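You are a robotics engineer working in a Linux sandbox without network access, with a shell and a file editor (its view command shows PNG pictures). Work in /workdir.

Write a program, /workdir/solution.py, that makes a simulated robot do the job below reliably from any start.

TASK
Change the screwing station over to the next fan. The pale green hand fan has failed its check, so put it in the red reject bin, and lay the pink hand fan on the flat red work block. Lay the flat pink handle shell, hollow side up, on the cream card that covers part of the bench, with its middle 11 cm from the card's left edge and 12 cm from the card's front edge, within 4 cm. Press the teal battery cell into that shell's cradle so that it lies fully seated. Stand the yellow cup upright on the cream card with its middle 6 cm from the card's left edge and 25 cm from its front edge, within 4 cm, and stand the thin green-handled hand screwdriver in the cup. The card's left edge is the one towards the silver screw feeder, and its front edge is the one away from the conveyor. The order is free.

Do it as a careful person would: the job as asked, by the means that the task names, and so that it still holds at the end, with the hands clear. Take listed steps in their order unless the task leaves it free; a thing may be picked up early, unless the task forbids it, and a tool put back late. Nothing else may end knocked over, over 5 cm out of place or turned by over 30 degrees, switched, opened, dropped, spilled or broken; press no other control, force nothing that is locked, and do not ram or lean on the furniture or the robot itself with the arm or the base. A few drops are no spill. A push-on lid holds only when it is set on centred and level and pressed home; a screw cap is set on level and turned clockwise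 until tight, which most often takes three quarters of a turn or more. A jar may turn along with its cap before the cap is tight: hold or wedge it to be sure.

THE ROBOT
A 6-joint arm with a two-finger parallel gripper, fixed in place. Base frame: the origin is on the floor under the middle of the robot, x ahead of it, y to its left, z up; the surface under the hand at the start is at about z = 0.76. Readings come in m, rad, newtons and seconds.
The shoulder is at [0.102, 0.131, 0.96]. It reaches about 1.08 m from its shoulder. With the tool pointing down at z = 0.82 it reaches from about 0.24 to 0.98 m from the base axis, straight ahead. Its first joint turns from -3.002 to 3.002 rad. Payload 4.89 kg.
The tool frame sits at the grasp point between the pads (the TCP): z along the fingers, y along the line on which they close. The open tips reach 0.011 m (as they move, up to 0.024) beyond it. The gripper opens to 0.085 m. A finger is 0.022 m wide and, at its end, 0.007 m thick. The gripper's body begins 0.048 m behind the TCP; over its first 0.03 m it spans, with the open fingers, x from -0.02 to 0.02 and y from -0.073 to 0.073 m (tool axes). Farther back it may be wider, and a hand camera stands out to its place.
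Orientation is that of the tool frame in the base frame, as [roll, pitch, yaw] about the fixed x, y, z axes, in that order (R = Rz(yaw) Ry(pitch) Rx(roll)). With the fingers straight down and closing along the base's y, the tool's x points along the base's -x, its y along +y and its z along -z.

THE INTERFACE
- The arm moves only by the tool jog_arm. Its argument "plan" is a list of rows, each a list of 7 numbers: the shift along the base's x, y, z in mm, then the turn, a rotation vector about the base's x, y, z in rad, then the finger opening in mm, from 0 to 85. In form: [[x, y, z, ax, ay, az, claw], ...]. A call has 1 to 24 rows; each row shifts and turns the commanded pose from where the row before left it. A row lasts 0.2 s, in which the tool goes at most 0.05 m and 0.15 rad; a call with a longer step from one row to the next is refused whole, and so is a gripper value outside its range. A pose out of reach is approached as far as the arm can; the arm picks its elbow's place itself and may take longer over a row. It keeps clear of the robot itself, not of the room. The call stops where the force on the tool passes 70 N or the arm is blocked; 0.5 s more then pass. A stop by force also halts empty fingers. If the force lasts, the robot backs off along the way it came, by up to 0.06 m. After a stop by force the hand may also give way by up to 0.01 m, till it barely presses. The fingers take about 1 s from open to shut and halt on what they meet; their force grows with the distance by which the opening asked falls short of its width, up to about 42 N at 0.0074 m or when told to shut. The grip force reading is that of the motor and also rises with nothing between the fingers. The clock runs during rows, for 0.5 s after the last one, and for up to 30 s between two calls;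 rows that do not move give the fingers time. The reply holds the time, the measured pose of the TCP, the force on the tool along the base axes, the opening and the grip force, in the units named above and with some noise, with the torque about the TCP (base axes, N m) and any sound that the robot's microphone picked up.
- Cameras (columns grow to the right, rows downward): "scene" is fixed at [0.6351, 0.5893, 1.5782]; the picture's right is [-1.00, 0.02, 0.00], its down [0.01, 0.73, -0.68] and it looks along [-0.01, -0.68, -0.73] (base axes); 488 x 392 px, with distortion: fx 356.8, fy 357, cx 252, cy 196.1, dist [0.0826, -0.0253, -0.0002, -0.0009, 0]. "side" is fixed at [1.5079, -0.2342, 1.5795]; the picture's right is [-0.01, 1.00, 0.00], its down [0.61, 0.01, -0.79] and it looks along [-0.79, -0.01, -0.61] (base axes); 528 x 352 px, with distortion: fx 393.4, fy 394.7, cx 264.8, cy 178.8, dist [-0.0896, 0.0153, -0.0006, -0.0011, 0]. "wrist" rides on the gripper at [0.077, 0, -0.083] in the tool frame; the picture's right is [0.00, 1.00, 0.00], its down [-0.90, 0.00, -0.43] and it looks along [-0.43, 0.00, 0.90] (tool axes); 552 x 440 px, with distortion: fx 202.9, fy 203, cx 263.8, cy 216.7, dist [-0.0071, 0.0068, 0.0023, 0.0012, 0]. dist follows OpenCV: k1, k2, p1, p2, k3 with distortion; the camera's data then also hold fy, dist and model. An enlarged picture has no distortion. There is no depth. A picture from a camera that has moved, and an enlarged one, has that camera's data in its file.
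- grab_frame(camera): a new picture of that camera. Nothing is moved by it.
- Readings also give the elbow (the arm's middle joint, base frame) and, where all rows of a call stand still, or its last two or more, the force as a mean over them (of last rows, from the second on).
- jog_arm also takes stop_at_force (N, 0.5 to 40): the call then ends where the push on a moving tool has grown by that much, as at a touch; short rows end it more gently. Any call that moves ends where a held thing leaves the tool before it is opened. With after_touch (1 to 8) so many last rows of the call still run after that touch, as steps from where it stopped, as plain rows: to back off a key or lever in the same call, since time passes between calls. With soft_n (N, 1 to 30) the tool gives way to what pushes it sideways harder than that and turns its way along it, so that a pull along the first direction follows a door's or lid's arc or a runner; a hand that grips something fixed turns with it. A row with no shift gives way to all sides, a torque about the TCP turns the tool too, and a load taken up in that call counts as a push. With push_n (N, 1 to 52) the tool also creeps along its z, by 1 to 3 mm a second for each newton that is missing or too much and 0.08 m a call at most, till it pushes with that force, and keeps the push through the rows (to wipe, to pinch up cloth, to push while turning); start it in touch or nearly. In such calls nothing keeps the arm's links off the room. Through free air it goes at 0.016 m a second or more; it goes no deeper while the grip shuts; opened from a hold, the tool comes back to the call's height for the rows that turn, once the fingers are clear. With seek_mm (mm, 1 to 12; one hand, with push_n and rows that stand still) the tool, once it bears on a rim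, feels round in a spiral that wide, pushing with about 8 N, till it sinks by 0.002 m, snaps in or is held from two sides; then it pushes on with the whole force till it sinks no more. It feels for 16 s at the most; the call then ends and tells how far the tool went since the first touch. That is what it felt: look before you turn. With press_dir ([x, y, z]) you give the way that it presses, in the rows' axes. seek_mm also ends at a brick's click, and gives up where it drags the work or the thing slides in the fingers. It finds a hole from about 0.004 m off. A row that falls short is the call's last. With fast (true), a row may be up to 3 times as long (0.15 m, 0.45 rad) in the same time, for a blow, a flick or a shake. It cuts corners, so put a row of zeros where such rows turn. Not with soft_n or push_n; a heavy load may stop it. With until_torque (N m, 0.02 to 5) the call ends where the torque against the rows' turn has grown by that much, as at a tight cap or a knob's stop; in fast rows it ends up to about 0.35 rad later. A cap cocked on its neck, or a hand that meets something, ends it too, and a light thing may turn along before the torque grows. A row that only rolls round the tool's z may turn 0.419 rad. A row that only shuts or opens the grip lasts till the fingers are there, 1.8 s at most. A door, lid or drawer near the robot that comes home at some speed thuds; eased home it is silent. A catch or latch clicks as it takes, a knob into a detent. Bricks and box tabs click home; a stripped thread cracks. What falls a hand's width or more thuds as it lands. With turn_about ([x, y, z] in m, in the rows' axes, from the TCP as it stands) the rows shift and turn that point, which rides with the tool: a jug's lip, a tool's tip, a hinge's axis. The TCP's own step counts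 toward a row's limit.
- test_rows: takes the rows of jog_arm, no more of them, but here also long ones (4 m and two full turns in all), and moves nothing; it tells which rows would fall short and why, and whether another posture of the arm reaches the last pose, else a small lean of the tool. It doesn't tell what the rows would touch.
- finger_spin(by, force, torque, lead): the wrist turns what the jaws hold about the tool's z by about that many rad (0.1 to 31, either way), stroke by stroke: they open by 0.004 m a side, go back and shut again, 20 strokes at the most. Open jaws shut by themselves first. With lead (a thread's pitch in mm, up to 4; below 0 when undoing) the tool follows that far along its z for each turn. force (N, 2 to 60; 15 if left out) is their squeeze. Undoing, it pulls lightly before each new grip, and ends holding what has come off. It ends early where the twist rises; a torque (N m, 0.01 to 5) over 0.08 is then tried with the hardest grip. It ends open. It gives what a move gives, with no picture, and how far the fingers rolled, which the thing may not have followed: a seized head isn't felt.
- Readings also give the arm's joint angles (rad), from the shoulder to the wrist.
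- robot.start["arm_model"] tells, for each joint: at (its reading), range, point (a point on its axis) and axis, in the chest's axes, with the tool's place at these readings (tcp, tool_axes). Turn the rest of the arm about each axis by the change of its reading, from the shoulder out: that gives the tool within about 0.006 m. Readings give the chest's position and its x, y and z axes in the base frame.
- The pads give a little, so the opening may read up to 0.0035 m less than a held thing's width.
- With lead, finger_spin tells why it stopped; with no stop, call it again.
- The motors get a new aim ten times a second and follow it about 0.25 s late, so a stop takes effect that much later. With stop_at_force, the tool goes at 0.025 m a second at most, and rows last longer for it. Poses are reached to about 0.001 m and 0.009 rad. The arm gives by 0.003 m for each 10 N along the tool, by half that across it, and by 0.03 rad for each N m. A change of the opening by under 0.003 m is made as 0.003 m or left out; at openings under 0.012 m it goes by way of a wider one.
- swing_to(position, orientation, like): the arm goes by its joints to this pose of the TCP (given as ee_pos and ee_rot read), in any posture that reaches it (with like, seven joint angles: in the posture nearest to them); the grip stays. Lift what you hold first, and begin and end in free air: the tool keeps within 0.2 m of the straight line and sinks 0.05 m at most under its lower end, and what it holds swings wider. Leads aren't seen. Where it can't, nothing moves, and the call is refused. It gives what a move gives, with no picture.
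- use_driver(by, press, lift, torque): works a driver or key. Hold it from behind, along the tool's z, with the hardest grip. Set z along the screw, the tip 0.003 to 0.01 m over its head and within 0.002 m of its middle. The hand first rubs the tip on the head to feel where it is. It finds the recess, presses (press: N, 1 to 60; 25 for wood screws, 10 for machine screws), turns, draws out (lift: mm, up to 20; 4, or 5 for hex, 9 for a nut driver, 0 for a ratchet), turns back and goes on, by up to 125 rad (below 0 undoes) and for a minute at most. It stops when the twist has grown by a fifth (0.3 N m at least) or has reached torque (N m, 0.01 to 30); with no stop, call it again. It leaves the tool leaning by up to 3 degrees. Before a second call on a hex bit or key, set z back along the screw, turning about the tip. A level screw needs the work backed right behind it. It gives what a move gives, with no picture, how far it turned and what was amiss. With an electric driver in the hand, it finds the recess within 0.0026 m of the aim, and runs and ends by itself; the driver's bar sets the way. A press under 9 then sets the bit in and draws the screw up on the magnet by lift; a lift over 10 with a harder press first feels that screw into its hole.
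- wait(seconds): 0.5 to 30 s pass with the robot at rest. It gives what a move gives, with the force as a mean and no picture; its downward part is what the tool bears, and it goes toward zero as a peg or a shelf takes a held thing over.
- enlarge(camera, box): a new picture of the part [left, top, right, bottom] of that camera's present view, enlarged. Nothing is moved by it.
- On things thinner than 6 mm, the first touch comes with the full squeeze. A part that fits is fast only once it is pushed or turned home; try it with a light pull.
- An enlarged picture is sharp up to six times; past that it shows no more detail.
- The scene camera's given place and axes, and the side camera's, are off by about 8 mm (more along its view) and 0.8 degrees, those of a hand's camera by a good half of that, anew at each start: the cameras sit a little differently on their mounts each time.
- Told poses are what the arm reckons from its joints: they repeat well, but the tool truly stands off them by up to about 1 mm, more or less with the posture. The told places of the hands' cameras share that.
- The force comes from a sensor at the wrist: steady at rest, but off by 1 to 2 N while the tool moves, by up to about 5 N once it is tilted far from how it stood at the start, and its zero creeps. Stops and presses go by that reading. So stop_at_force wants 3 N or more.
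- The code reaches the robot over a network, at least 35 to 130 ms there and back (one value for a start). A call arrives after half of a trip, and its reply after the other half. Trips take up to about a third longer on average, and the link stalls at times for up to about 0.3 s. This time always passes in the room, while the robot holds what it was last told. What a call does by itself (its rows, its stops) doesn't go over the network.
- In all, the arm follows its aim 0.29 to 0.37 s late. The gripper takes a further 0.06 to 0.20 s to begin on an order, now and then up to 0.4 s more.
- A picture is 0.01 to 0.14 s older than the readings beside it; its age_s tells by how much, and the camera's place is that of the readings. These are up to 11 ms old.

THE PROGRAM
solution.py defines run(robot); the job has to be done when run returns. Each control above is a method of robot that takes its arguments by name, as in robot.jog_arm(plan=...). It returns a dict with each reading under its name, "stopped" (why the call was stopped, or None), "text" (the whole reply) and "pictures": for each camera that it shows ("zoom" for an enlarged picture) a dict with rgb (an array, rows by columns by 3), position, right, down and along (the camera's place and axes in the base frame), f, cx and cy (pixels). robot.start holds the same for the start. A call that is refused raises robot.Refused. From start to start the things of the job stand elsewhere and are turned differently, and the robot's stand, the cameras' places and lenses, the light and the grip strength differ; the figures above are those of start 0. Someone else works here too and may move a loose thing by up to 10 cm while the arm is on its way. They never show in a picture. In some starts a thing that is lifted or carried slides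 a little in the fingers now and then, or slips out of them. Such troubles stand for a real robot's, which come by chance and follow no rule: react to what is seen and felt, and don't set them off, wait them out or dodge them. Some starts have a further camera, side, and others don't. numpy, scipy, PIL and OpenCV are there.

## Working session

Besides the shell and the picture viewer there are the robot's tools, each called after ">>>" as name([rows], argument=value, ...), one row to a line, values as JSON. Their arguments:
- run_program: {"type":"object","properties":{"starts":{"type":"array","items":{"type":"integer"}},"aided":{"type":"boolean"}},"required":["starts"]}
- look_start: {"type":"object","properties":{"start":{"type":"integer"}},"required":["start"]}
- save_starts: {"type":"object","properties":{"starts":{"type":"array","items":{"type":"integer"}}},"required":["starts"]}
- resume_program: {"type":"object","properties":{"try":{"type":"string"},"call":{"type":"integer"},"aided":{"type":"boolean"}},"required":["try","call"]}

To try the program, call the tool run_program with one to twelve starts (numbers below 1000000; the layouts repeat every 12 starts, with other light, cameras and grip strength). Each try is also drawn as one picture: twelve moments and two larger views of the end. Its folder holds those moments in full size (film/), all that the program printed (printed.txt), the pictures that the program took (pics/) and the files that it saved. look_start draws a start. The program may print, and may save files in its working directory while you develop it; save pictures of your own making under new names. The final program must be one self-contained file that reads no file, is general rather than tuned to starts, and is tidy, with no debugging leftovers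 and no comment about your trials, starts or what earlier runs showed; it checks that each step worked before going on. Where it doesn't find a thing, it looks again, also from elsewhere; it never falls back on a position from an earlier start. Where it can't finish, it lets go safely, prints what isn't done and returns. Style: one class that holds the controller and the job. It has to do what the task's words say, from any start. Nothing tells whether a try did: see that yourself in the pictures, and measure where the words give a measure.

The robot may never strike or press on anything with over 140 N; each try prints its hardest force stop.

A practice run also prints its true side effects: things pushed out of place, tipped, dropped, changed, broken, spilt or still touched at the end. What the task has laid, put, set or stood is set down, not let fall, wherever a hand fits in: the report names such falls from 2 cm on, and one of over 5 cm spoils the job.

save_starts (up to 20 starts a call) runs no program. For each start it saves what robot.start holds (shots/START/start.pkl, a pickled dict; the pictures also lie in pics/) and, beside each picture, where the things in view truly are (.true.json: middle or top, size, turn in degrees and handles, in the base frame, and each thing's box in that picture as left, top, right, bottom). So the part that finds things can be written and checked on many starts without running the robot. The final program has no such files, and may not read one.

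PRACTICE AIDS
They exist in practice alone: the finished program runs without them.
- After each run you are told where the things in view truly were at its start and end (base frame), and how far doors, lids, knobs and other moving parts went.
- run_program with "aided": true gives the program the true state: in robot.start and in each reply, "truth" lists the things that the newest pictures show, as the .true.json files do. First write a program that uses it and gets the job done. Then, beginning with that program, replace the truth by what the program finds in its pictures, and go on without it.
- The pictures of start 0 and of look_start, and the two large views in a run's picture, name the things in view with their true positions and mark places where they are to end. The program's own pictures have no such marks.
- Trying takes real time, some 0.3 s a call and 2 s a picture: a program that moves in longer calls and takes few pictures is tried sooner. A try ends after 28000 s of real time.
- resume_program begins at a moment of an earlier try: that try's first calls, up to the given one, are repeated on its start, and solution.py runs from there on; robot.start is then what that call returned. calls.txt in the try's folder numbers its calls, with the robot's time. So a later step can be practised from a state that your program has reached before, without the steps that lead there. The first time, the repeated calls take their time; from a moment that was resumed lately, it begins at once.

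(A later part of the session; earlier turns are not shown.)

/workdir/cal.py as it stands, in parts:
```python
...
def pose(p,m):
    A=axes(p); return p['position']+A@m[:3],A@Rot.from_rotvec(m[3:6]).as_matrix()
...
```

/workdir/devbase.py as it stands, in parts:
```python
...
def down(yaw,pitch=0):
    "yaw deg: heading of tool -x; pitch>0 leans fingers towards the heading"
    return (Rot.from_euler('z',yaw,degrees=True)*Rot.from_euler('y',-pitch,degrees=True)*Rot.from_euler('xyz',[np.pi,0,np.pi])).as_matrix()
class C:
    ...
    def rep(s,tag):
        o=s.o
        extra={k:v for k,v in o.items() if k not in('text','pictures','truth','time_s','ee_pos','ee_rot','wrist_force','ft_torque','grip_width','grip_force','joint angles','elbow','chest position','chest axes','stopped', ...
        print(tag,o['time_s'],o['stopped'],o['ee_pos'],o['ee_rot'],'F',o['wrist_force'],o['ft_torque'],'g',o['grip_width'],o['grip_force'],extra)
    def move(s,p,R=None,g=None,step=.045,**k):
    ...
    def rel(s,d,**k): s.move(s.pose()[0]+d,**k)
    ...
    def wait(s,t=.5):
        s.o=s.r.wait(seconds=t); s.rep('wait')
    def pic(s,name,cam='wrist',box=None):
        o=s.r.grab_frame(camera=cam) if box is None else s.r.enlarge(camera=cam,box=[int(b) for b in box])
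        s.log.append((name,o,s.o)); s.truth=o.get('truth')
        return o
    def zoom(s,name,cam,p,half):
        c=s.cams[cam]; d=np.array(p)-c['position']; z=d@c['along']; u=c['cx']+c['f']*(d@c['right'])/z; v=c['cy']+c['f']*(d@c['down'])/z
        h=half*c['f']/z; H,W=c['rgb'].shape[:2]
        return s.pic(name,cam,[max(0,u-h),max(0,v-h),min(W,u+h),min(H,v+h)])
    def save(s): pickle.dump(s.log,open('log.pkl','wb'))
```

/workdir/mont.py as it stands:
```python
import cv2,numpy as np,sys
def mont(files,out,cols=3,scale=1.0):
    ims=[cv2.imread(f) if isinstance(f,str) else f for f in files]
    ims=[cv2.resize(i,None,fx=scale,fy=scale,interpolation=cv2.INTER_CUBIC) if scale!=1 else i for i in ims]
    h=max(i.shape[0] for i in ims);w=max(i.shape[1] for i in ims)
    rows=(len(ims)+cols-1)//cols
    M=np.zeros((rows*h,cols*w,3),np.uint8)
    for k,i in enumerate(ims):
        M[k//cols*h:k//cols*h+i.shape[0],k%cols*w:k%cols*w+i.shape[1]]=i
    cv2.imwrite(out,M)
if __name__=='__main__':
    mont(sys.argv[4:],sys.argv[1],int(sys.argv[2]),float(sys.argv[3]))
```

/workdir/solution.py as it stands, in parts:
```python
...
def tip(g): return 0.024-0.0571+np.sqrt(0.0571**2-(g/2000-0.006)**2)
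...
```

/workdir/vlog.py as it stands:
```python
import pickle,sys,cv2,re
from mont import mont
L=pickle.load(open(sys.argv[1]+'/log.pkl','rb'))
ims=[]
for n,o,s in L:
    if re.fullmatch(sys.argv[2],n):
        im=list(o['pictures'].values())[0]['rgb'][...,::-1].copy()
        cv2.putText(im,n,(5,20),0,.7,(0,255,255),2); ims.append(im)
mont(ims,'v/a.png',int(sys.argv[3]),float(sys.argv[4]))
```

View /workdir/v/a.png

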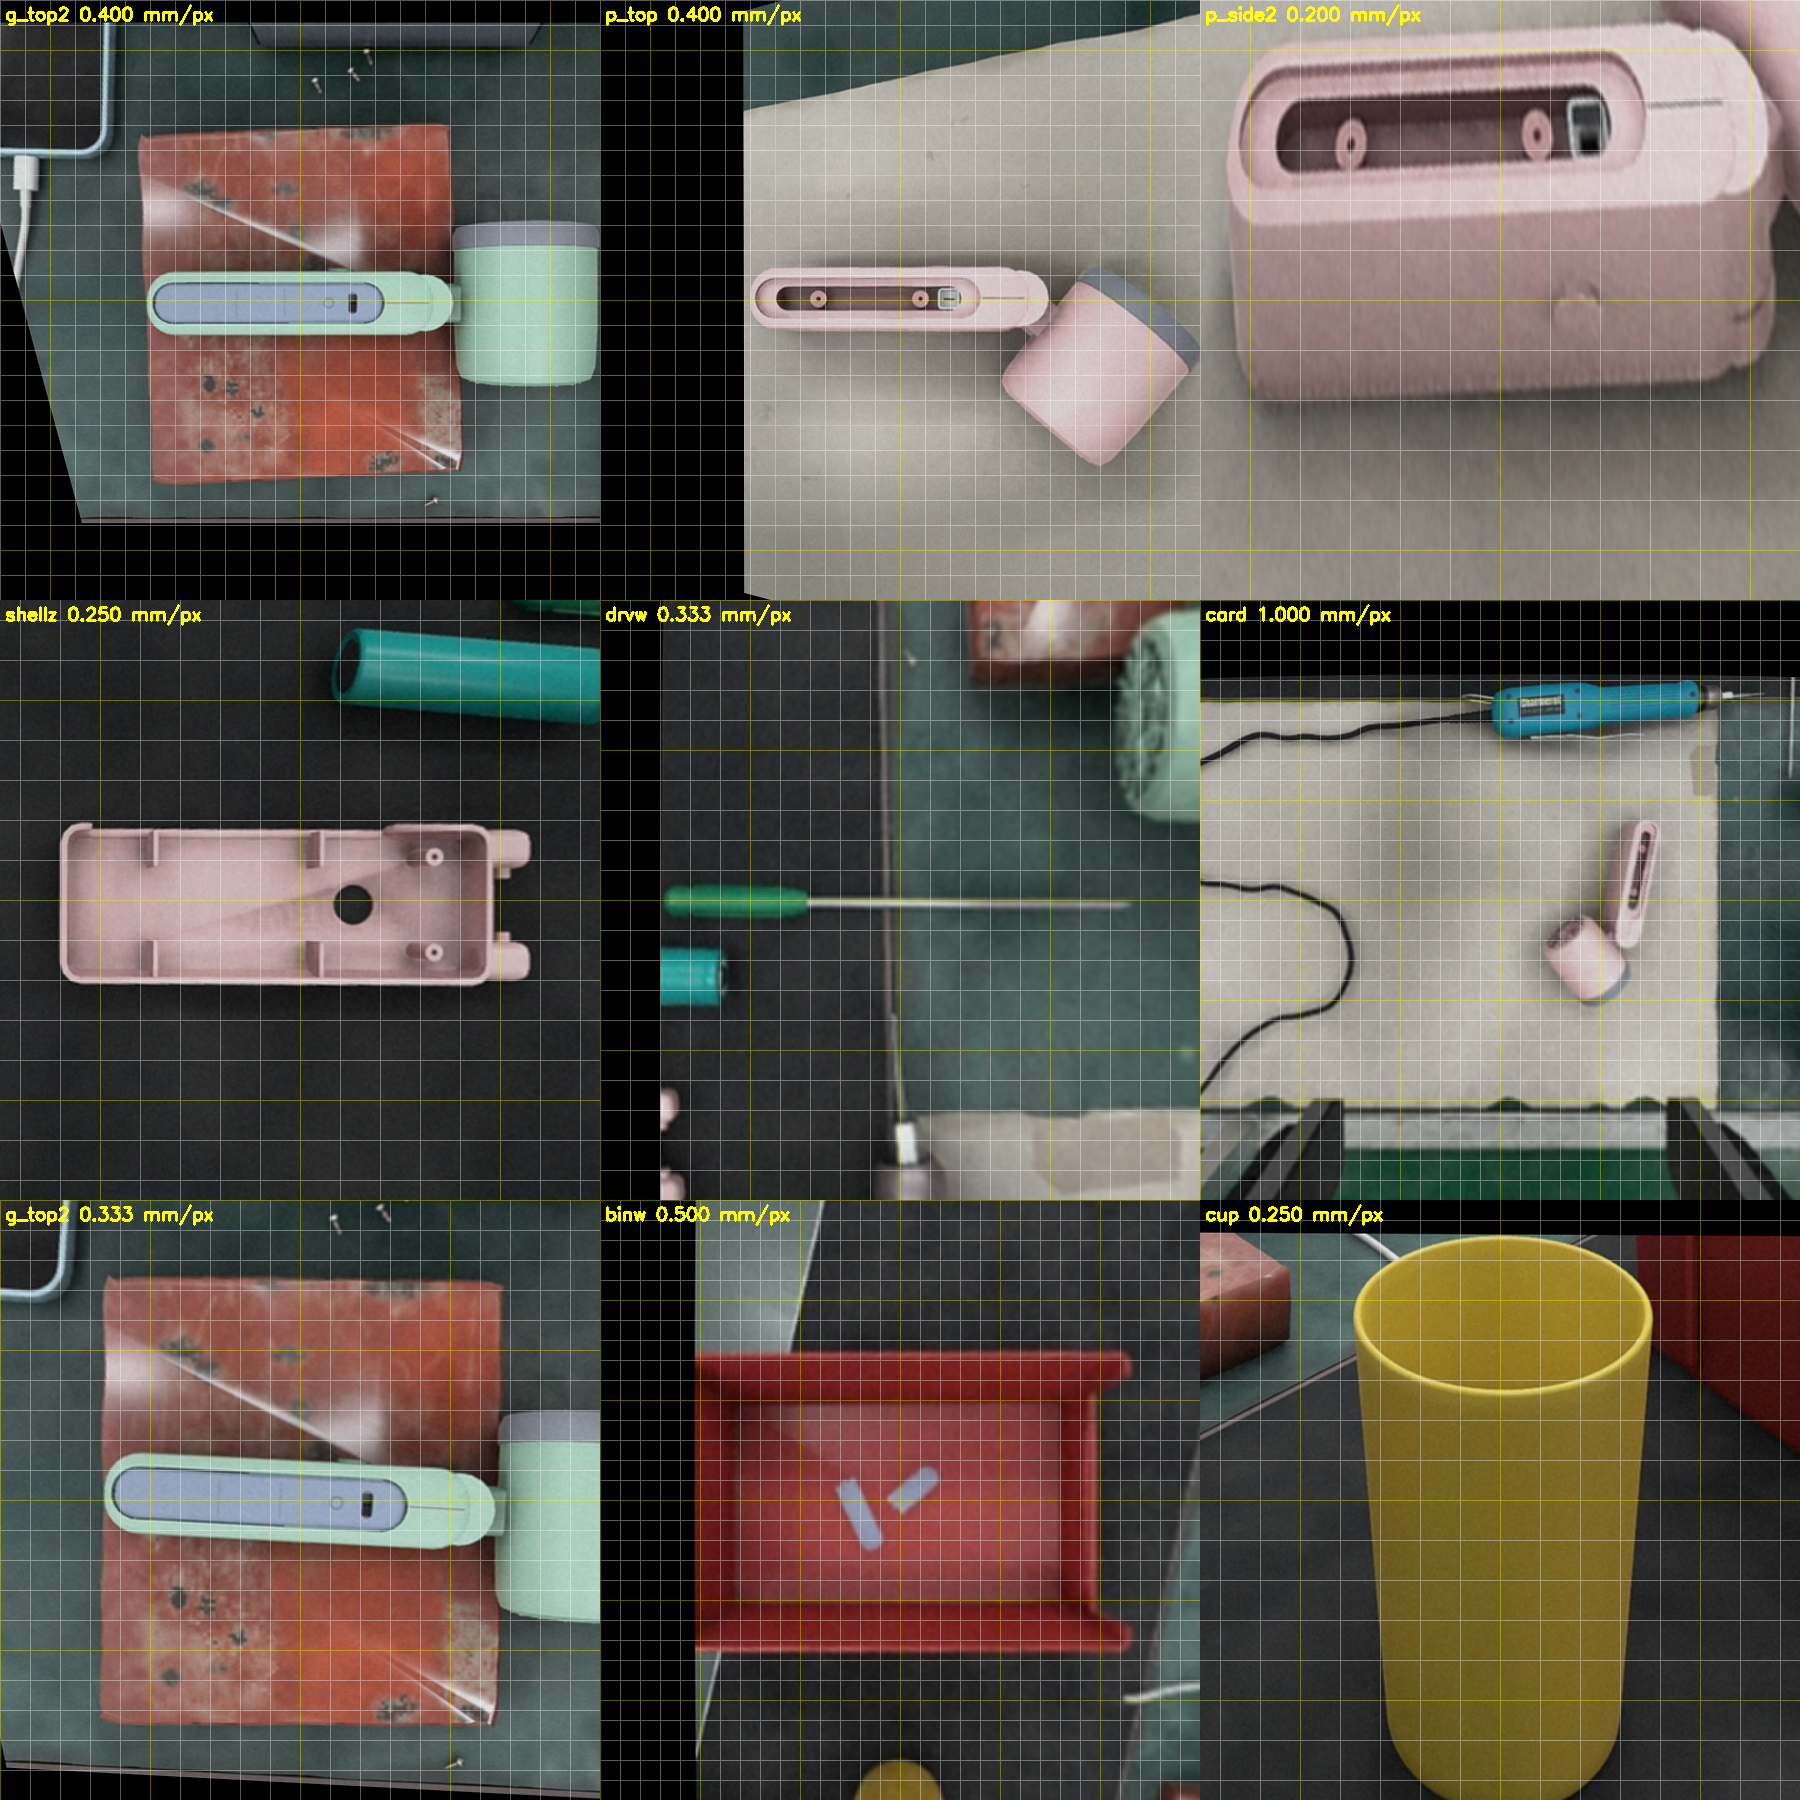

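```bash
cd /workdir
cat > e5.py <<'E'
def U(a): return np.array([np.cos(np.radians(a)),np.sin(np.radians(a)),0])
Z=np.array([0,0,1.])
def kin(p,R):
    z=R[:,2]; W=p-.242*z-[.06,0,.96]; q1=np.arctan2(W[1],W[0])-np.arcsin(.134/np.hypot(*W[:2])); n=np.array([-np.sin(q1),np.cos(q1),0])
    a=np.cross(z,n); a/=np.linalg.norm(a); return np.linalg.norm(W-.1*a-.134*n)
def run(robot):
    c=C(robot); c.cams=dict(robot.start['pictures']); T={}
    def upd():
        for t in c.truth or []:
            k=t['name']+('T' if 'top' in t else '')
            if 'size' in t and k!='broken strip':
                q=np.array(t.get('centre',t.get('top')))
                if k in T and np.linalg.norm(q-T[k][0])>.003: print('MOVED',k,T[k],q,t['yaw'],c.o['time_s'],c.o['ee_pos'])
                T[k]=(q,t['yaw'])
    upd()
    def look(n,p,h,yaw=None,half=None,full=True):
        p=np.array(p); az=np.degrees(np.arctan2(p[1],p[0]-.06))
        if yaw is None: yaw=az
        yaw=(yaw-az+90)%180-90+az
        for lean in range(0,60,3):
            L=Rot.from_rotvec(-np.radians(lean)*U(az+90)).as_matrix(); R=L@down(yaw); t=p+L@Z*h
            if kin(t,R)<.805: break
        if c.pose()[0][2]<.93: c.rel(Z*(.95-c.pose()[0][2]))
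        if t[2]<.93: c.move([*t[:2],.95],R)
        c.move(t,R); c.wait()
        q,R=c.pose(); W=dict(c.cams['wrist']); W.update(position=q+R@[.077,0,-.083],right=R[:,1],down=R@[-.9,0,-.43],along=R@[-.43,0,.9]); c.cams['wrist']=W
        if full: c.pic(n+'w'); upd()
        if half: c.zoom(n,'wrist',p,half); upd()
    c.log.append(('start',robot.start,robot.start))
    card=T['cream card coverT'][0]
    look('card',card+U(45)*.08,.33,-45)
    look('mid',card+U(45)*.4+U(135)*.18,.33,-45,.25)
    look('fing',card+U(135)*.1,.1,-45,full=False); c.pic('fing','wrist',[140,200,390,360])
    look('mat',card+U(135)*.35+U(45)*.1,.3,-45)
    look('binfar',card+U(135)*.3+U(45)*.75,.35)
    for n,k,dy,half in [('bin','reject binT',90,.2),('green','finished hand fan',0,.13),('cup','screw cup',0,.08),('batt','battery cell',90,.09),('drv','small screwdriver',90,.11),('shell','handle shell',0,.09),('pink','screwless hand fan',0,.13)]:
        if k not in T: print('missing',k); continue
        if n in('green','pink','batt'): look(n+'hi',T[k][0],.2,None,.2,full=False)
        look(n,T[k][0],{'bin':.24,'cup':.11}.get(n,.09),T[k][1]+dy,half,full=False)
    c.pic('end','scene'); upd()
    c.save()
E
cat devbase.py e5.py | sed 's/        print(tag,o/        if o["stopped"] or set(extra)-{"mean force"}: print(tag,o/' > solution.py
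```

```text
(no output)
```

>>> run_program(starts=[0,25,26,27,28,29,30,31,32,33,34,35], aided=true)

```text
start 0: the program ran to its end; ended at 70 s after 60 calls; force stops 0; side effects: none; picture: runs/006_start0/film.png
truly, at the start (base frame, m): finished hand fan middle [0.847, -0.214, 0.81], turned -135.0 degrees; reject bin top [0.786, 0.142, 0.764], turned 58.0 degrees; screwless hand fan middle [0.685, -0.485, 0.784], turned -57.0 degrees; red work block top [0.848, -0.212, 0.79], turned -135.0 degrees; handle shell middle [0.528, -0.206, 0.766], turned -42.0 degrees; cream card cover top [0.615, -0.587, 0.76], turned -135.0 degrees; battery cell middle [0.601, -0.194, 0.769], turned 43.0 degrees; handle shell top [0.517, -0.196, 0.762], turned -42.0 degrees; screw cup middle [0.678, -0.032, 0.81], turned 28.0 degrees; small screwdriver middle [0.68, -0.242, 0.764], turned -136.0 degrees; screw cup top [0.678, -0.032, 0.764], turned 28.0 degrees; reject bin middle [0.786, 0.142, 0.822], turned 58.0 degrees; broken strip middle [0.76, 0.149, 0.765], turned 83.0 degrees
truly, at the end (base frame, m): finished hand fan middle [0.847, -0.214, 0.81], turned -135.0 degrees; reject bin top [0.786, 0.142, 0.764], turned 58.0 degrees; screwless hand fan middle [0.685, -0.485, 0.784], turned -57.0 degrees; red work block top [0.848, -0.212, 0.79], turned -135.0 degrees; handle shell middle [0.528, -0.206, 0.766], turned -42.0 degrees; cream card cover top [0.615, -0.587, 0.76], turned -135.0 degrees; battery cell middle [0.601, -0.194, 0.769], turned 43.0 degrees; handle shell top [0.517, -0.196, 0.762], turned -42.0 degrees; screw cup middle [0.678, -0.032, 0.81], turned 28.0 degrees; small screwdriver middle [0.68, -0.242, 0.764], turned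 -136.0 degrees; screw cup top [0.678, -0.032, 0.764], turned 28.0 degrees; fan head middle [0.706, -0.565, 0.789], turned to 40.0 degrees (shut 0.0, open 80.0); start lever middle [0.563, -0.417, 0.779], turned to -0.0 degrees (shut 0.0, open 6.0); electric screwdriver middle [0.542, -0.397, 0.779], turned -130.0 degrees; driver bit middle [0.631, -0.292, 0.777], turned to -0.0 degrees (shut 0.0, open 360.0); fan head middle [0.784, -0.276, 0.81], turned to 0.0 degrees (shut 0.0, open 80.0)
truly, parts that move: fan head turns from 0 (shut) to 80 (open) degrees: 40 at the start, 0 to 40 on the way, 0 at the end; start lever turns from 0 (shut) to 6 (open) degrees: -0 at the start, -0 to -0 on the way, -0 at the end; feeder switch turns from -12 (shut) to 12 (open) degrees: 12 at the start, 12 to 12 on the way, 12 at the end; direction switch slides from 0 (shut) to 8 (open) mm: -0 at the start, -0 to -0 on the way, -0 at the end; rail brush turns from -30 (shut) to 30 (open) degrees: -0 at the start, -0 to -0 on the way, -0 at the end; driver bit turns from 0 (shut) to 360 (open) degrees: -0 at the start, -0 to -0 on the way, -0 at the end; fan button slides from 0 (shut) to 1 (open) mm: -0 at the start, -0 to -0 on the way, -0 at the end; fan impeller turns from 0 (shut) to 360 (open) degrees: -0 at the start, -0 to -0 on the way, 0 at the end
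MOVED small screw (array([ 0.743, -0.187,  0.761]), -15.0) [ 0.917 -0.287  0.761] 70.0 37.9 [0.8469, -0.2142, 0.9002]
MOVED small screw (array([ 0.917, -0.287,  0.761]), 70.0) [ 0.743 -0.187  0.761] -15.0 56.0 [0.6795, -0.2414, 0.8543]

start 25: the program ran to its end; ended at 74 s after 60 calls; force stops 0; side effects: none; picture: runs/006_start25/film.png
truly, at the start (base frame, m): finished hand fan middle [0.847, -0.214, 0.81], turned -135.0 degrees; reject bin top [0.947, 0.106, 0.764], turned -26.0 degrees; screwless hand fan middle [0.685, -0.485, 0.784], turned -57.0 degrees; red work block top [0.848, -0.212, 0.79], turned -135.0 degrees; handle shell middle [0.451, -0.104, 0.766], turned 44.0 degrees; cream card cover top [0.615, -0.587, 0.76], turned -135.0 degrees; battery cell middle [0.601, -0.194, 0.769], turned 43.0 degrees; handle shell top [0.44, -0.114, 0.762], turned 44.0 degrees; screw cup middle [0.699, -0.043, 0.81], turned -68.0 degrees; small screwdriver middle [0.68, -0.242, 0.764], turned -136.0 degrees; screw cup top [0.699, -0.043, 0.764], turned -68.0 degrees; driver bit middle [0.631, -0.292, 0.777], turned to -0.0 degrees (shut 0.0, open 360.0); fan head middle [0.784, -0.276, 0.81], turned to 0.0 degrees (shut 0.0, open 80.0); trim strip middle [0.854, -0.206, 0.829], turned -135.0 degrees; red work block middle [0.848, -0.212, 0.775], turned -132.0 degrees; electric screwdriver middle [0.542, -0.397, 0.779], turned -130.0 degrees
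truly, at the end (base frame, m): finished hand fan middle [0.847, -0.214, 0.81], turned -135.0 degrees; reject bin top [0.947, 0.106, 0.764], turned -26.0 degrees; screwless hand fan middle [0.685, -0.485, 0.784], turned -57.0 degrees; red work block top [0.848, -0.212, 0.79], turned -135.0 degrees; handle shell middle [0.451, -0.104, 0.766], turned 44.0 degrees; cream card cover top [0.615, -0.587, 0.76], turned -135.0 degrees; battery cell middle [0.601, -0.194, 0.769], turned 43.0 degrees; handle shell top [0.44, -0.114, 0.762], turned 44.0 degrees; screw cup middle [0.699, -0.043, 0.81], turned -68.0 degrees; small screwdriver middle [0.68, -0.242, 0.764], turned -136.0 degrees; screw cup top [0.699, -0.043, 0.764], turned -68.0 degrees; fan head middle [0.706, -0.565, 0.789], turned to 40.0 degrees (shut 0.0, open 80.0); start lever middle [0.563, -0.417, 0.779], turned to -0.0 degrees (shut 0.0, open 6.0); electric screwdriver middle [0.542, -0.397, 0.779], turned -130.0 degrees; driver bit middle [0.631, -0.292, 0.777], turned to -0.0 degrees (shut 0.0, open 360.0); fan head middle [0.784, -0.276, 0.81], turned to 0.0 degrees (shut 0.0, open 80.0)
truly, parts that move: driver bit turns from 0 (shut) to 360 (open) degrees: -0 at the start, -0 to -0 on the way, -0 at the end; fan head turns from 0 (shut) to 80 (open) degrees: 0 at the start, 0 to 40 on the way, 0 at the end; start lever turns from 0 (shut) to 6 (open) degrees: -0 at the start, -0 to -0 on the way, -0 at the end; direction switch slides from 0 (shut) to 8 (open) mm: -0 at the start, -0 to -0 on the way, -0 at the end; rail brush turns from -30 (shut) to 30 (open) degrees: -0 at the start, -0 to -0 on the way, -0 at the end; feeder switch turns from -12 (shut) to 12 (open) degrees: 12 at the start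, 12 to 12 on the way, 12 at the end; fan button slides from 0 (shut) to 1 (open) mm: -0 at the start, -0 to -0 on the way, -0 at the end; fan impeller turns from 0 (shut) to 360 (open) degrees: -0 at the start, -0 to -0 on the way, 0 at the end
MOVED trim strip (array([ 0.854, -0.206,  0.829]), -135.0) [1.158 0.051 0.761] -107.0 27.3 [0.9227, 0.1029, 1.0023]
MOVED trim strip (array([1.158, 0.051, 0.761]), -107.0) [ 0.854 -0.206  0.829] -135.0 32.1 [0.8462, -0.214, 1.0104]
MOVED small screw (array([ 0.743, -0.187,  0.761]), -15.0) [ 0.917 -0.287  0.761] 70.0 37.5 [0.8472, -0.2143, 0.9004]
MOVED small screw (array([ 0.917, -0.287,  0.761]), 70.0) [ 0.743 -0.187  0.761] -15.0 57.5 [0.6805, -0.2422, 0.8539]

start 26: the program ran to its end; ended at 74 s after 60 calls; force stops 0; side effects: none; picture: runs/006_start26/film.png
truly, at the start (base frame, m): finished hand fan middle [0.882, -0.249, 0.81], turned -135.0 degrees; screwless hand fan middle [0.721, -0.52, 0.784], turned -57.0 degrees; red work block top [0.884, -0.247, 0.79], turned -135.0 degrees; handle shell middle [0.452, -0.407, 0.766], turned 172.0 degrees; cream card cover top [0.651, -0.622, 0.76], turned -135.0 degrees; battery cell middle [0.636, -0.23, 0.769], turned 43.0 degrees; handle shell top [0.467, -0.409, 0.762], turned 172.0 degrees; screw cup middle [0.733, -0.12, 0.81], turned 70.0 degrees; small screwdriver middle [0.716, -0.278, 0.764], turned -137.0 degrees; screw cup top [0.733, -0.12, 0.764], turned 70.0 degrees
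truly, at the end (base frame, m): finished hand fan middle [0.882, -0.249, 0.81], turned -135.0 degrees; screwless hand fan middle [0.721, -0.52, 0.784], turned -57.0 degrees; red work block top [0.884, -0.247, 0.79], turned -135.0 degrees; handle shell middle [0.452, -0.407, 0.766], turned 172.0 degrees; cream card cover top [0.651, -0.622, 0.76], turned -135.0 degrees; battery cell middle [0.636, -0.23, 0.769], turned 43.0 degrees; handle shell top [0.467, -0.409, 0.762], turned 172.0 degrees; screw cup middle [0.733, -0.12, 0.81], turned 70.0 degrees; small screwdriver middle [0.716, -0.278, 0.764], turned -137.0 degrees; screw cup top [0.733, -0.12, 0.764], turned 70.0 degrees; fan head middle [0.742, -0.6, 0.789], turned to 40.0 degrees (shut 0.0, open 80.0); start lever middle [0.598, -0.452, 0.779], turned to -0.0 degrees (shut 0.0, open 6.0); electric screwdriver middle [0.577, -0.433, 0.779], turned -130.0 degrees; fan head middle [0.82, -0.311, 0.81], turned to 0.0 degrees (shut 0.0, open 80.0); feeder switch middle [1.023, -0.503, 0.915], turned to 12.0 degrees (shut -12.0, open 12.0); screw feeder middle [1.0, -0.421, 0.836], turned -135.0 degrees
truly, parts that move: fan head turns from 0 (shut) to 80 (open) degrees: 40 at the start, 40 to 40 on the way, 40 at the end; start lever turns from 0 (shut) to 6 (open) degrees: -0 at the start, -0 to -0 on the way, -0 at the end; driver bit turns from 0 (shut) to 360 (open) degrees: -0 at the start, -0 to -0 on the way, -0 at the end; feeder switch turns from -12 (shut) to 12 (open) degrees: 12 at the start, 12 to 12 on the way, 12 at the end; fan head turns from 0 (shut) to 80 (open) degrees: 0 at the start, 0 to 0 on the way, 0 at the end; fan head turns from 0 (shut) to 80 (open) degrees: 40 at the start, 0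 to 40 on the way, 40 at the end; direction switch slides from 0 (shut) to 8 (open) mm: -0 at the start, -0 to -0 on the way, -0 at the end; rail brush turns from -30 (shut) to 30 (open) degrees: -0 at the start, -0 to -0 on the way, -0 at the end
MOVED trim strip (array([ 0.889, -0.242,  0.829]), -135.0) [1.193 0.015 0.761] -107.0 29.4 [0.9483, 0.2277, 0.9958]
MOVED trim strip (array([1.193, 0.015, 0.761]), -107.0) [ 0.889 -0.242  0.829] -135.0 33.7 [0.8821, -0.2483, 1.0105]
MOVED small screw (array([ 0.778, -0.223,  0.761]), -15.0) [ 0.952 -0.322  0.761] 70.0 38.5 [0.8821, -0.2491, 0.8997]
MOVED small screw (array([ 0.952, -0.322,  0.761]), 70.0) [ 0.778 -0.223  0.761] -15.0 58.5 [0.7158, -0.2784, 0.8541]

start 27: the program ran to its end; ended at 71 s after 60 calls; force stops 0; side effects: none; picture: runs/006_start27/film.png
truly, at the start (base frame, m): finished hand fan middle [0.812, -0.178, 0.81], turned -135.0 degrees; reject bin top [0.877, 0.218, 0.764], turned -164.0 degrees; screwless hand fan middle [0.65, -0.449, 0.784], turned -57.0 degrees; red work block top [0.813, -0.177, 0.79], turned -135.0 degrees; handle shell middle [0.473, -0.234, 0.766], turned -87.0 degrees; cream card cover top [0.58, -0.551, 0.76], turned -135.0 degrees; battery cell middle [0.565, -0.159, 0.769], turned 43.0 degrees; handle shell top [0.472, -0.219, 0.762], turned -87.0 degrees; screw cup middle [0.678, -0.06, 0.81], turned 114.0 degrees; small screwdriver middle [0.645, -0.207, 0.764], turned -136.0 degrees; screw cup top [0.678, -0.06, 0.764], turned 114.0 degrees
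truly, at the end (base frame, m): finished hand fan middle [0.812, -0.178, 0.81], turned -135.0 degrees; reject bin top [0.877, 0.218, 0.764], turned -164.0 degrees; screwless hand fan middle [0.65, -0.449, 0.784], turned -57.0 degrees; red work block top [0.813, -0.177, 0.79], turned -135.0 degrees; handle shell middle [0.473, -0.234, 0.766], turned -87.0 degrees; cream card cover top [0.58, -0.551, 0.76], turned -135.0 degrees; battery cell middle [0.565, -0.159, 0.769], turned 43.0 degrees; handle shell top [0.472, -0.219, 0.762], turned -87.0 degrees; screw cup middle [0.678, -0.06, 0.81], turned 114.0 degrees; small screwdriver middle [0.645, -0.207, 0.764], turned -136.0 degrees; screw cup top [0.678, -0.06, 0.764], turned 114.0 degrees; fan head middle [0.671, -0.529, 0.789], turned to 40.0 degrees (shut 0.0, open 80.0); start lever middle [0.528, -0.382, 0.779], turned to -0.0 degrees (shut 0.0, open 6.0); electric screwdriver middle [0.506, -0.362, 0.779], turned -130.0 degrees; fan head middle [0.749, -0.24, 0.81], turned to 0.0 degrees (shut 0.0, open 80.0); screw feeder middle [0.93, -0.35, 0.836], turned -135.0 degrees
truly, parts that move: fan head turns from 0 (shut) to 80 (open) degrees: 40 at the start, 0 to 40 on the way, 0 at the end; start lever turns from 0 (shut) to 6 (open) degrees: -0 at the start, -0 to -0 on the way, -0 at the end; feeder switch turns from -12 (shut) to 12 (open) degrees: 12 at the start, 12 to 12 on the way, 12 at the end; rail brush turns from -30 (shut) to 30 (open) degrees: -0 at the start, -0 to -0 on the way, -0 at the end; driver bit turns from 0 (shut) to 360 (open) degrees: -0 at the start, -0 to -0 on the way, -0 at the end; fan button slides from 0 (shut) to 1 (open) mm: -0 at the start, -0 to -0 on the way, -0 at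 the end; fan impeller turns from 0 (shut) to 360 (open) degrees: -0 at the start, -0 to -0 on the way, 0 at the end; fan head turns from 0 (shut) to 80 (open) degrees: 40 at the start, 40 to 40 on the way, 40 at the end
MOVED trim strip (array([ 0.819, -0.171,  0.829]), -135.0) [1.122 0.086 0.761] -107.0 23.6 [0.8621, 0.1842, 1.1086]
MOVED trim strip (array([1.122, 0.086, 0.761]), -107.0) [ 0.819 -0.171  0.829] -135.0 31.4 [0.8116, -0.1781, 1.0099]
MOVED small screw (array([ 0.707, -0.152,  0.761]), -15.0) [ 0.881 -0.251  0.761] 70.0 36.0 [0.8117, -0.1779, 0.9002]
MOVED small screw (array([ 0.881, -0.251,  0.761]), 70.0) [ 0.707 -0.152  0.761] -15.0 36.0 [0.8117, -0.1779, 0.9002]

start 28: the program ran to its end; ended at 66 s after 60 calls; force stops 0; side effects: none; picture: runs/006_start28/film.png
truly, at the start (base frame, m): finished hand fan middle [0.847, -0.214, 0.81], turned -135.0 degrees; reject bin top [0.885, 0.148, 0.764], turned 76.0 degrees; screwless hand fan middle [0.685, -0.485, 0.784], turned -57.0 degrees; red work block top [0.848, -0.212, 0.79], turned -135.0 degrees; handle shell middle [0.423, -0.219, 0.766], turned -107.0 degrees; cream card cover top [0.615, -0.587, 0.76], turned -135.0 degrees; battery cell middle [0.601, -0.194, 0.769], turned 43.0 degrees; handle shell top [0.428, -0.205, 0.762], turned -107.0 degrees; screw cup middle [0.722, -0.1, 0.81], turned 40.0 degrees; small screwdriver middle [0.68, -0.242, 0.764], turned -136.0 degrees; screw cup top [0.722, -0.1, 0.764], turned 40.0 degrees
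truly, at the end (base frame, m): finished hand fan middle [0.847, -0.214, 0.81], turned -135.0 degrees; reject bin top [0.885, 0.148, 0.764], turned 76.0 degrees; screwless hand fan middle [0.685, -0.485, 0.784], turned -57.0 degrees; red work block top [0.848, -0.212, 0.79], turned -135.0 degrees; handle shell middle [0.423, -0.219, 0.766], turned -107.0 degrees; cream card cover top [0.615, -0.587, 0.76], turned -135.0 degrees; battery cell middle [0.601, -0.194, 0.769], turned 43.0 degrees; handle shell top [0.428, -0.205, 0.762], turned -107.0 degrees; screw cup middle [0.722, -0.1, 0.81], turned 40.0 degrees; small screwdriver middle [0.68, -0.242, 0.764], turned -136.0 degrees; screw cup top [0.722, -0.1, 0.764], turned 40.0 degrees; fan head middle [0.706, -0.565, 0.789], turned to 40.0 degrees (shut 0.0, open 80.0); start lever middle [0.563, -0.417, 0.779], turned to -0.0 degrees (shut 0.0, open 6.0); electric screwdriver middle [0.542, -0.397, 0.779], turned -130.0 degrees; fan head middle [0.784, -0.276, 0.81], turned to 0.0 degrees (shut 0.0, open 80.0); small screw middle [0.909, -0.313, 0.761], turned 65.0 degrees
truly, parts that move: fan head turns from 0 (shut) to 80 (open) degrees: 40 at the start, 40 to 40 on the way, 40 at the end; start lever turns from 0 (shut) to 6 (open) degrees: -0 at the start, -0 to -0 on the way, -0 at the end; rail brush turns from -30 (shut) to 30 (open) degrees: -0 at the start, -0 to -0 on the way, -0 at the end; fan head turns from 0 (shut) to 80 (open) degrees: 0 at the start, 0 to 0 on the way, 0 at the end; fan head turns from 0 (shut) to 80 (open) degrees: 40 at the start, 0 to 40 on the way, 0 at the end; feeder switch turns from -12 (shut) to 12 (open) degrees: 12 at the start, 12 to 12 on the way, 12 at the end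; driver bit turns from 0 (shut) to 360 (open) degrees: -0 at the start, -0 to -0 on the way, -0 at the end; fan button slides from 0 (shut) to 1 (open) mm: -0 at the start, -0 to -0 on the way, -0 at the end
MOVED trim strip (array([ 0.854, -0.206,  0.829]), -135.0) [1.158 0.051 0.761] -107.0 24.4 [0.8848, 0.1481, 1.0033]
MOVED trim strip (array([1.158, 0.051, 0.761]), -107.0) [ 0.854 -0.206  0.829] -135.0 28.1 [0.8481, -0.2141, 1.0103]
MOVED small screw (array([ 0.743, -0.187,  0.761]), -15.0) [ 0.917 -0.287  0.761] 70.0 32.7 [0.8468, -0.214, 0.9005]
MOVED small screw (array([ 0.917, -0.287,  0.761]), 70.0) [ 0.743 -0.187  0.761] -15.0 37.4 [0.7227, -0.1, 0.9205]

start 29: the program ran to its end; ended at 74 s after 60 calls; force stops 0; side effects: none; picture: runs/006_start29/film.png
truly, at the start (base frame, m): finished hand fan middle [0.847, -0.214, 0.81], turned -135.0 degrees; reject bin top [0.97, 0.249, 0.764], turned 59.0 degrees; screwless hand fan middle [0.685, -0.485, 0.784], turned -57.0 degrees; red work block top [0.848, -0.212, 0.79], turned -135.0 degrees; handle shell middle [0.357, -0.242, 0.766], turned 180.0 degrees; cream card cover top [0.615, -0.587, 0.76], turned -135.0 degrees; battery cell middle [0.601, -0.194, 0.769], turned 43.0 degrees; handle shell top [0.372, -0.242, 0.762], turned 180.0 degrees; screw cup middle [0.729, -0.088, 0.81], turned 82.0 degrees; small screwdriver middle [0.68, -0.242, 0.764], turned -136.0 degrees; screw cup top [0.729, -0.088, 0.764], turned 82.0 degrees
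truly, at the end (base frame, m): finished hand fan middle [0.847, -0.214, 0.81], turned -135.0 degrees; reject bin top [0.97, 0.249, 0.764], turned 59.0 degrees; screwless hand fan middle [0.685, -0.485, 0.784], turned -57.0 degrees; red work block top [0.848, -0.212, 0.79], turned -135.0 degrees; handle shell middle [0.357, -0.242, 0.766], turned 180.0 degrees; cream card cover top [0.615, -0.587, 0.76], turned -135.0 degrees; battery cell middle [0.601, -0.194, 0.769], turned 43.0 degrees; handle shell top [0.372, -0.242, 0.762], turned 180.0 degrees; screw cup middle [0.729, -0.088, 0.81], turned 82.0 degrees; small screwdriver middle [0.68, -0.242, 0.764], turned -136.0 degrees; screw cup top [0.729, -0.088, 0.764], turned 82.0 degrees; fan head middle [0.706, -0.565, 0.789], turned to 40.0 degrees (shut 0.0, open 80.0); start lever middle [0.563, -0.417, 0.779], turned to -0.0 degrees (shut 0.0, open 6.0); electric screwdriver middle [0.542, -0.397, 0.779], turned -130.0 degrees; fan head middle [0.784, -0.276, 0.81], turned to 0.0 degrees (shut 0.0, open 80.0); small screw middle [0.909, -0.313, 0.761], turned 65.0 degrees
truly, parts that move: fan head turns from 0 (shut) to 80 (open) degrees: 40 at the start, 0 to 40 on the way, 0 at the end; start lever turns from 0 (shut) to 6 (open) degrees: -0 at the start, -0 to -0 on the way, -0 at the end; feeder switch turns from -12 (shut) to 12 (open) degrees: 12 at the start, 12 to 12 on the way, 12 at the end; rail brush turns from -30 (shut) to 30 (open) degrees: -0 at the start, -0 to -0 on the way, -0 at the end; driver bit turns from 0 (shut) to 360 (open) degrees: -0 at the start, -0 to -0 on the way, -0 at the end; fan button slides from 0 (shut) to 1 (open) mm: -0 at the start, -0 to -0 on the way, -0 at the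 end; fan impeller turns from 0 (shut) to 360 (open) degrees: -0 at the start, -0 to -0 on the way, 0 at the end; fan head turns from 0 (shut) to 80 (open) degrees: 40 at the start, 40 to 40 on the way, 40 at the end
MOVED trim strip (array([ 0.854, -0.206,  0.829]), -135.0) [1.158 0.051 0.761] -107.0 27.2 [0.9336, 0.2388, 1.0016]
MOVED trim strip (array([1.158, 0.051, 0.761]), -107.0) [ 0.854 -0.206  0.829] -135.0 32.5 [0.8464, -0.2132, 1.0104]
MOVED small screw (array([ 0.917, -0.287,  0.761]), 70.0) [ 0.743 -0.187  0.761] -15.0 37.3 [0.8466, -0.2142, 0.9008]

start 30: the program ran to its end; ended at 76 s after 60 calls; force stops 0; side effects: none; picture: runs/006_start30/film.png
truly, at the start (base frame, m): finished hand fan middle [0.847, -0.214, 0.81], turned -135.0 degrees; reject bin top [1.017, 0.202, 0.764], turned 127.0 degrees; screwless hand fan middle [0.685, -0.485, 0.784], turned -57.0 degrees; red work block top [0.848, -0.212, 0.79], turned -135.0 degrees; handle shell middle [0.319, -0.327, 0.766], turned 82.0 degrees; cream card cover top [0.615, -0.587, 0.76], turned -135.0 degrees; battery cell middle [0.601, -0.194, 0.769], turned 43.0 degrees; handle shell top [0.317, -0.342, 0.762], turned 82.0 degrees; screw cup middle [0.67, -0.057, 0.81], turned -71.0 degrees; small screwdriver middle [0.68, -0.242, 0.764], turned -136.0 degrees; screw cup top [0.67, -0.057, 0.764], turned -71.0 degrees
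truly, at the end (base frame, m): finished hand fan middle [0.847, -0.214, 0.81], turned -135.0 degrees; reject bin top [1.017, 0.202, 0.764], turned 127.0 degrees; screwless hand fan middle [0.685, -0.485, 0.784], turned -57.0 degrees; red work block top [0.848, -0.212, 0.79], turned -135.0 degrees; handle shell middle [0.319, -0.327, 0.766], turned 82.0 degrees; cream card cover top [0.615, -0.587, 0.76], turned -135.0 degrees; battery cell middle [0.601, -0.194, 0.769], turned 43.0 degrees; handle shell top [0.317, -0.342, 0.762], turned 82.0 degrees; screw cup middle [0.67, -0.057, 0.81], turned -71.0 degrees; small screwdriver middle [0.68, -0.242, 0.764], turned -136.0 degrees; screw cup top [0.67, -0.057, 0.764], turned -71.0 degrees; fan head middle [0.706, -0.565, 0.789], turned to 40.0 degrees (shut 0.0, open 80.0); start lever middle [0.563, -0.417, 0.779], turned to -0.0 degrees (shut 0.0, open 6.0); electric screwdriver middle [0.542, -0.397, 0.779], turned -130.0 degrees; driver bit middle [0.631, -0.292, 0.777], turned to -0.0 degrees (shut 0.0, open 360.0); fan head middle [0.784, -0.276, 0.81], turned to 0.0 degrees (shut 0.0, open 80.0)
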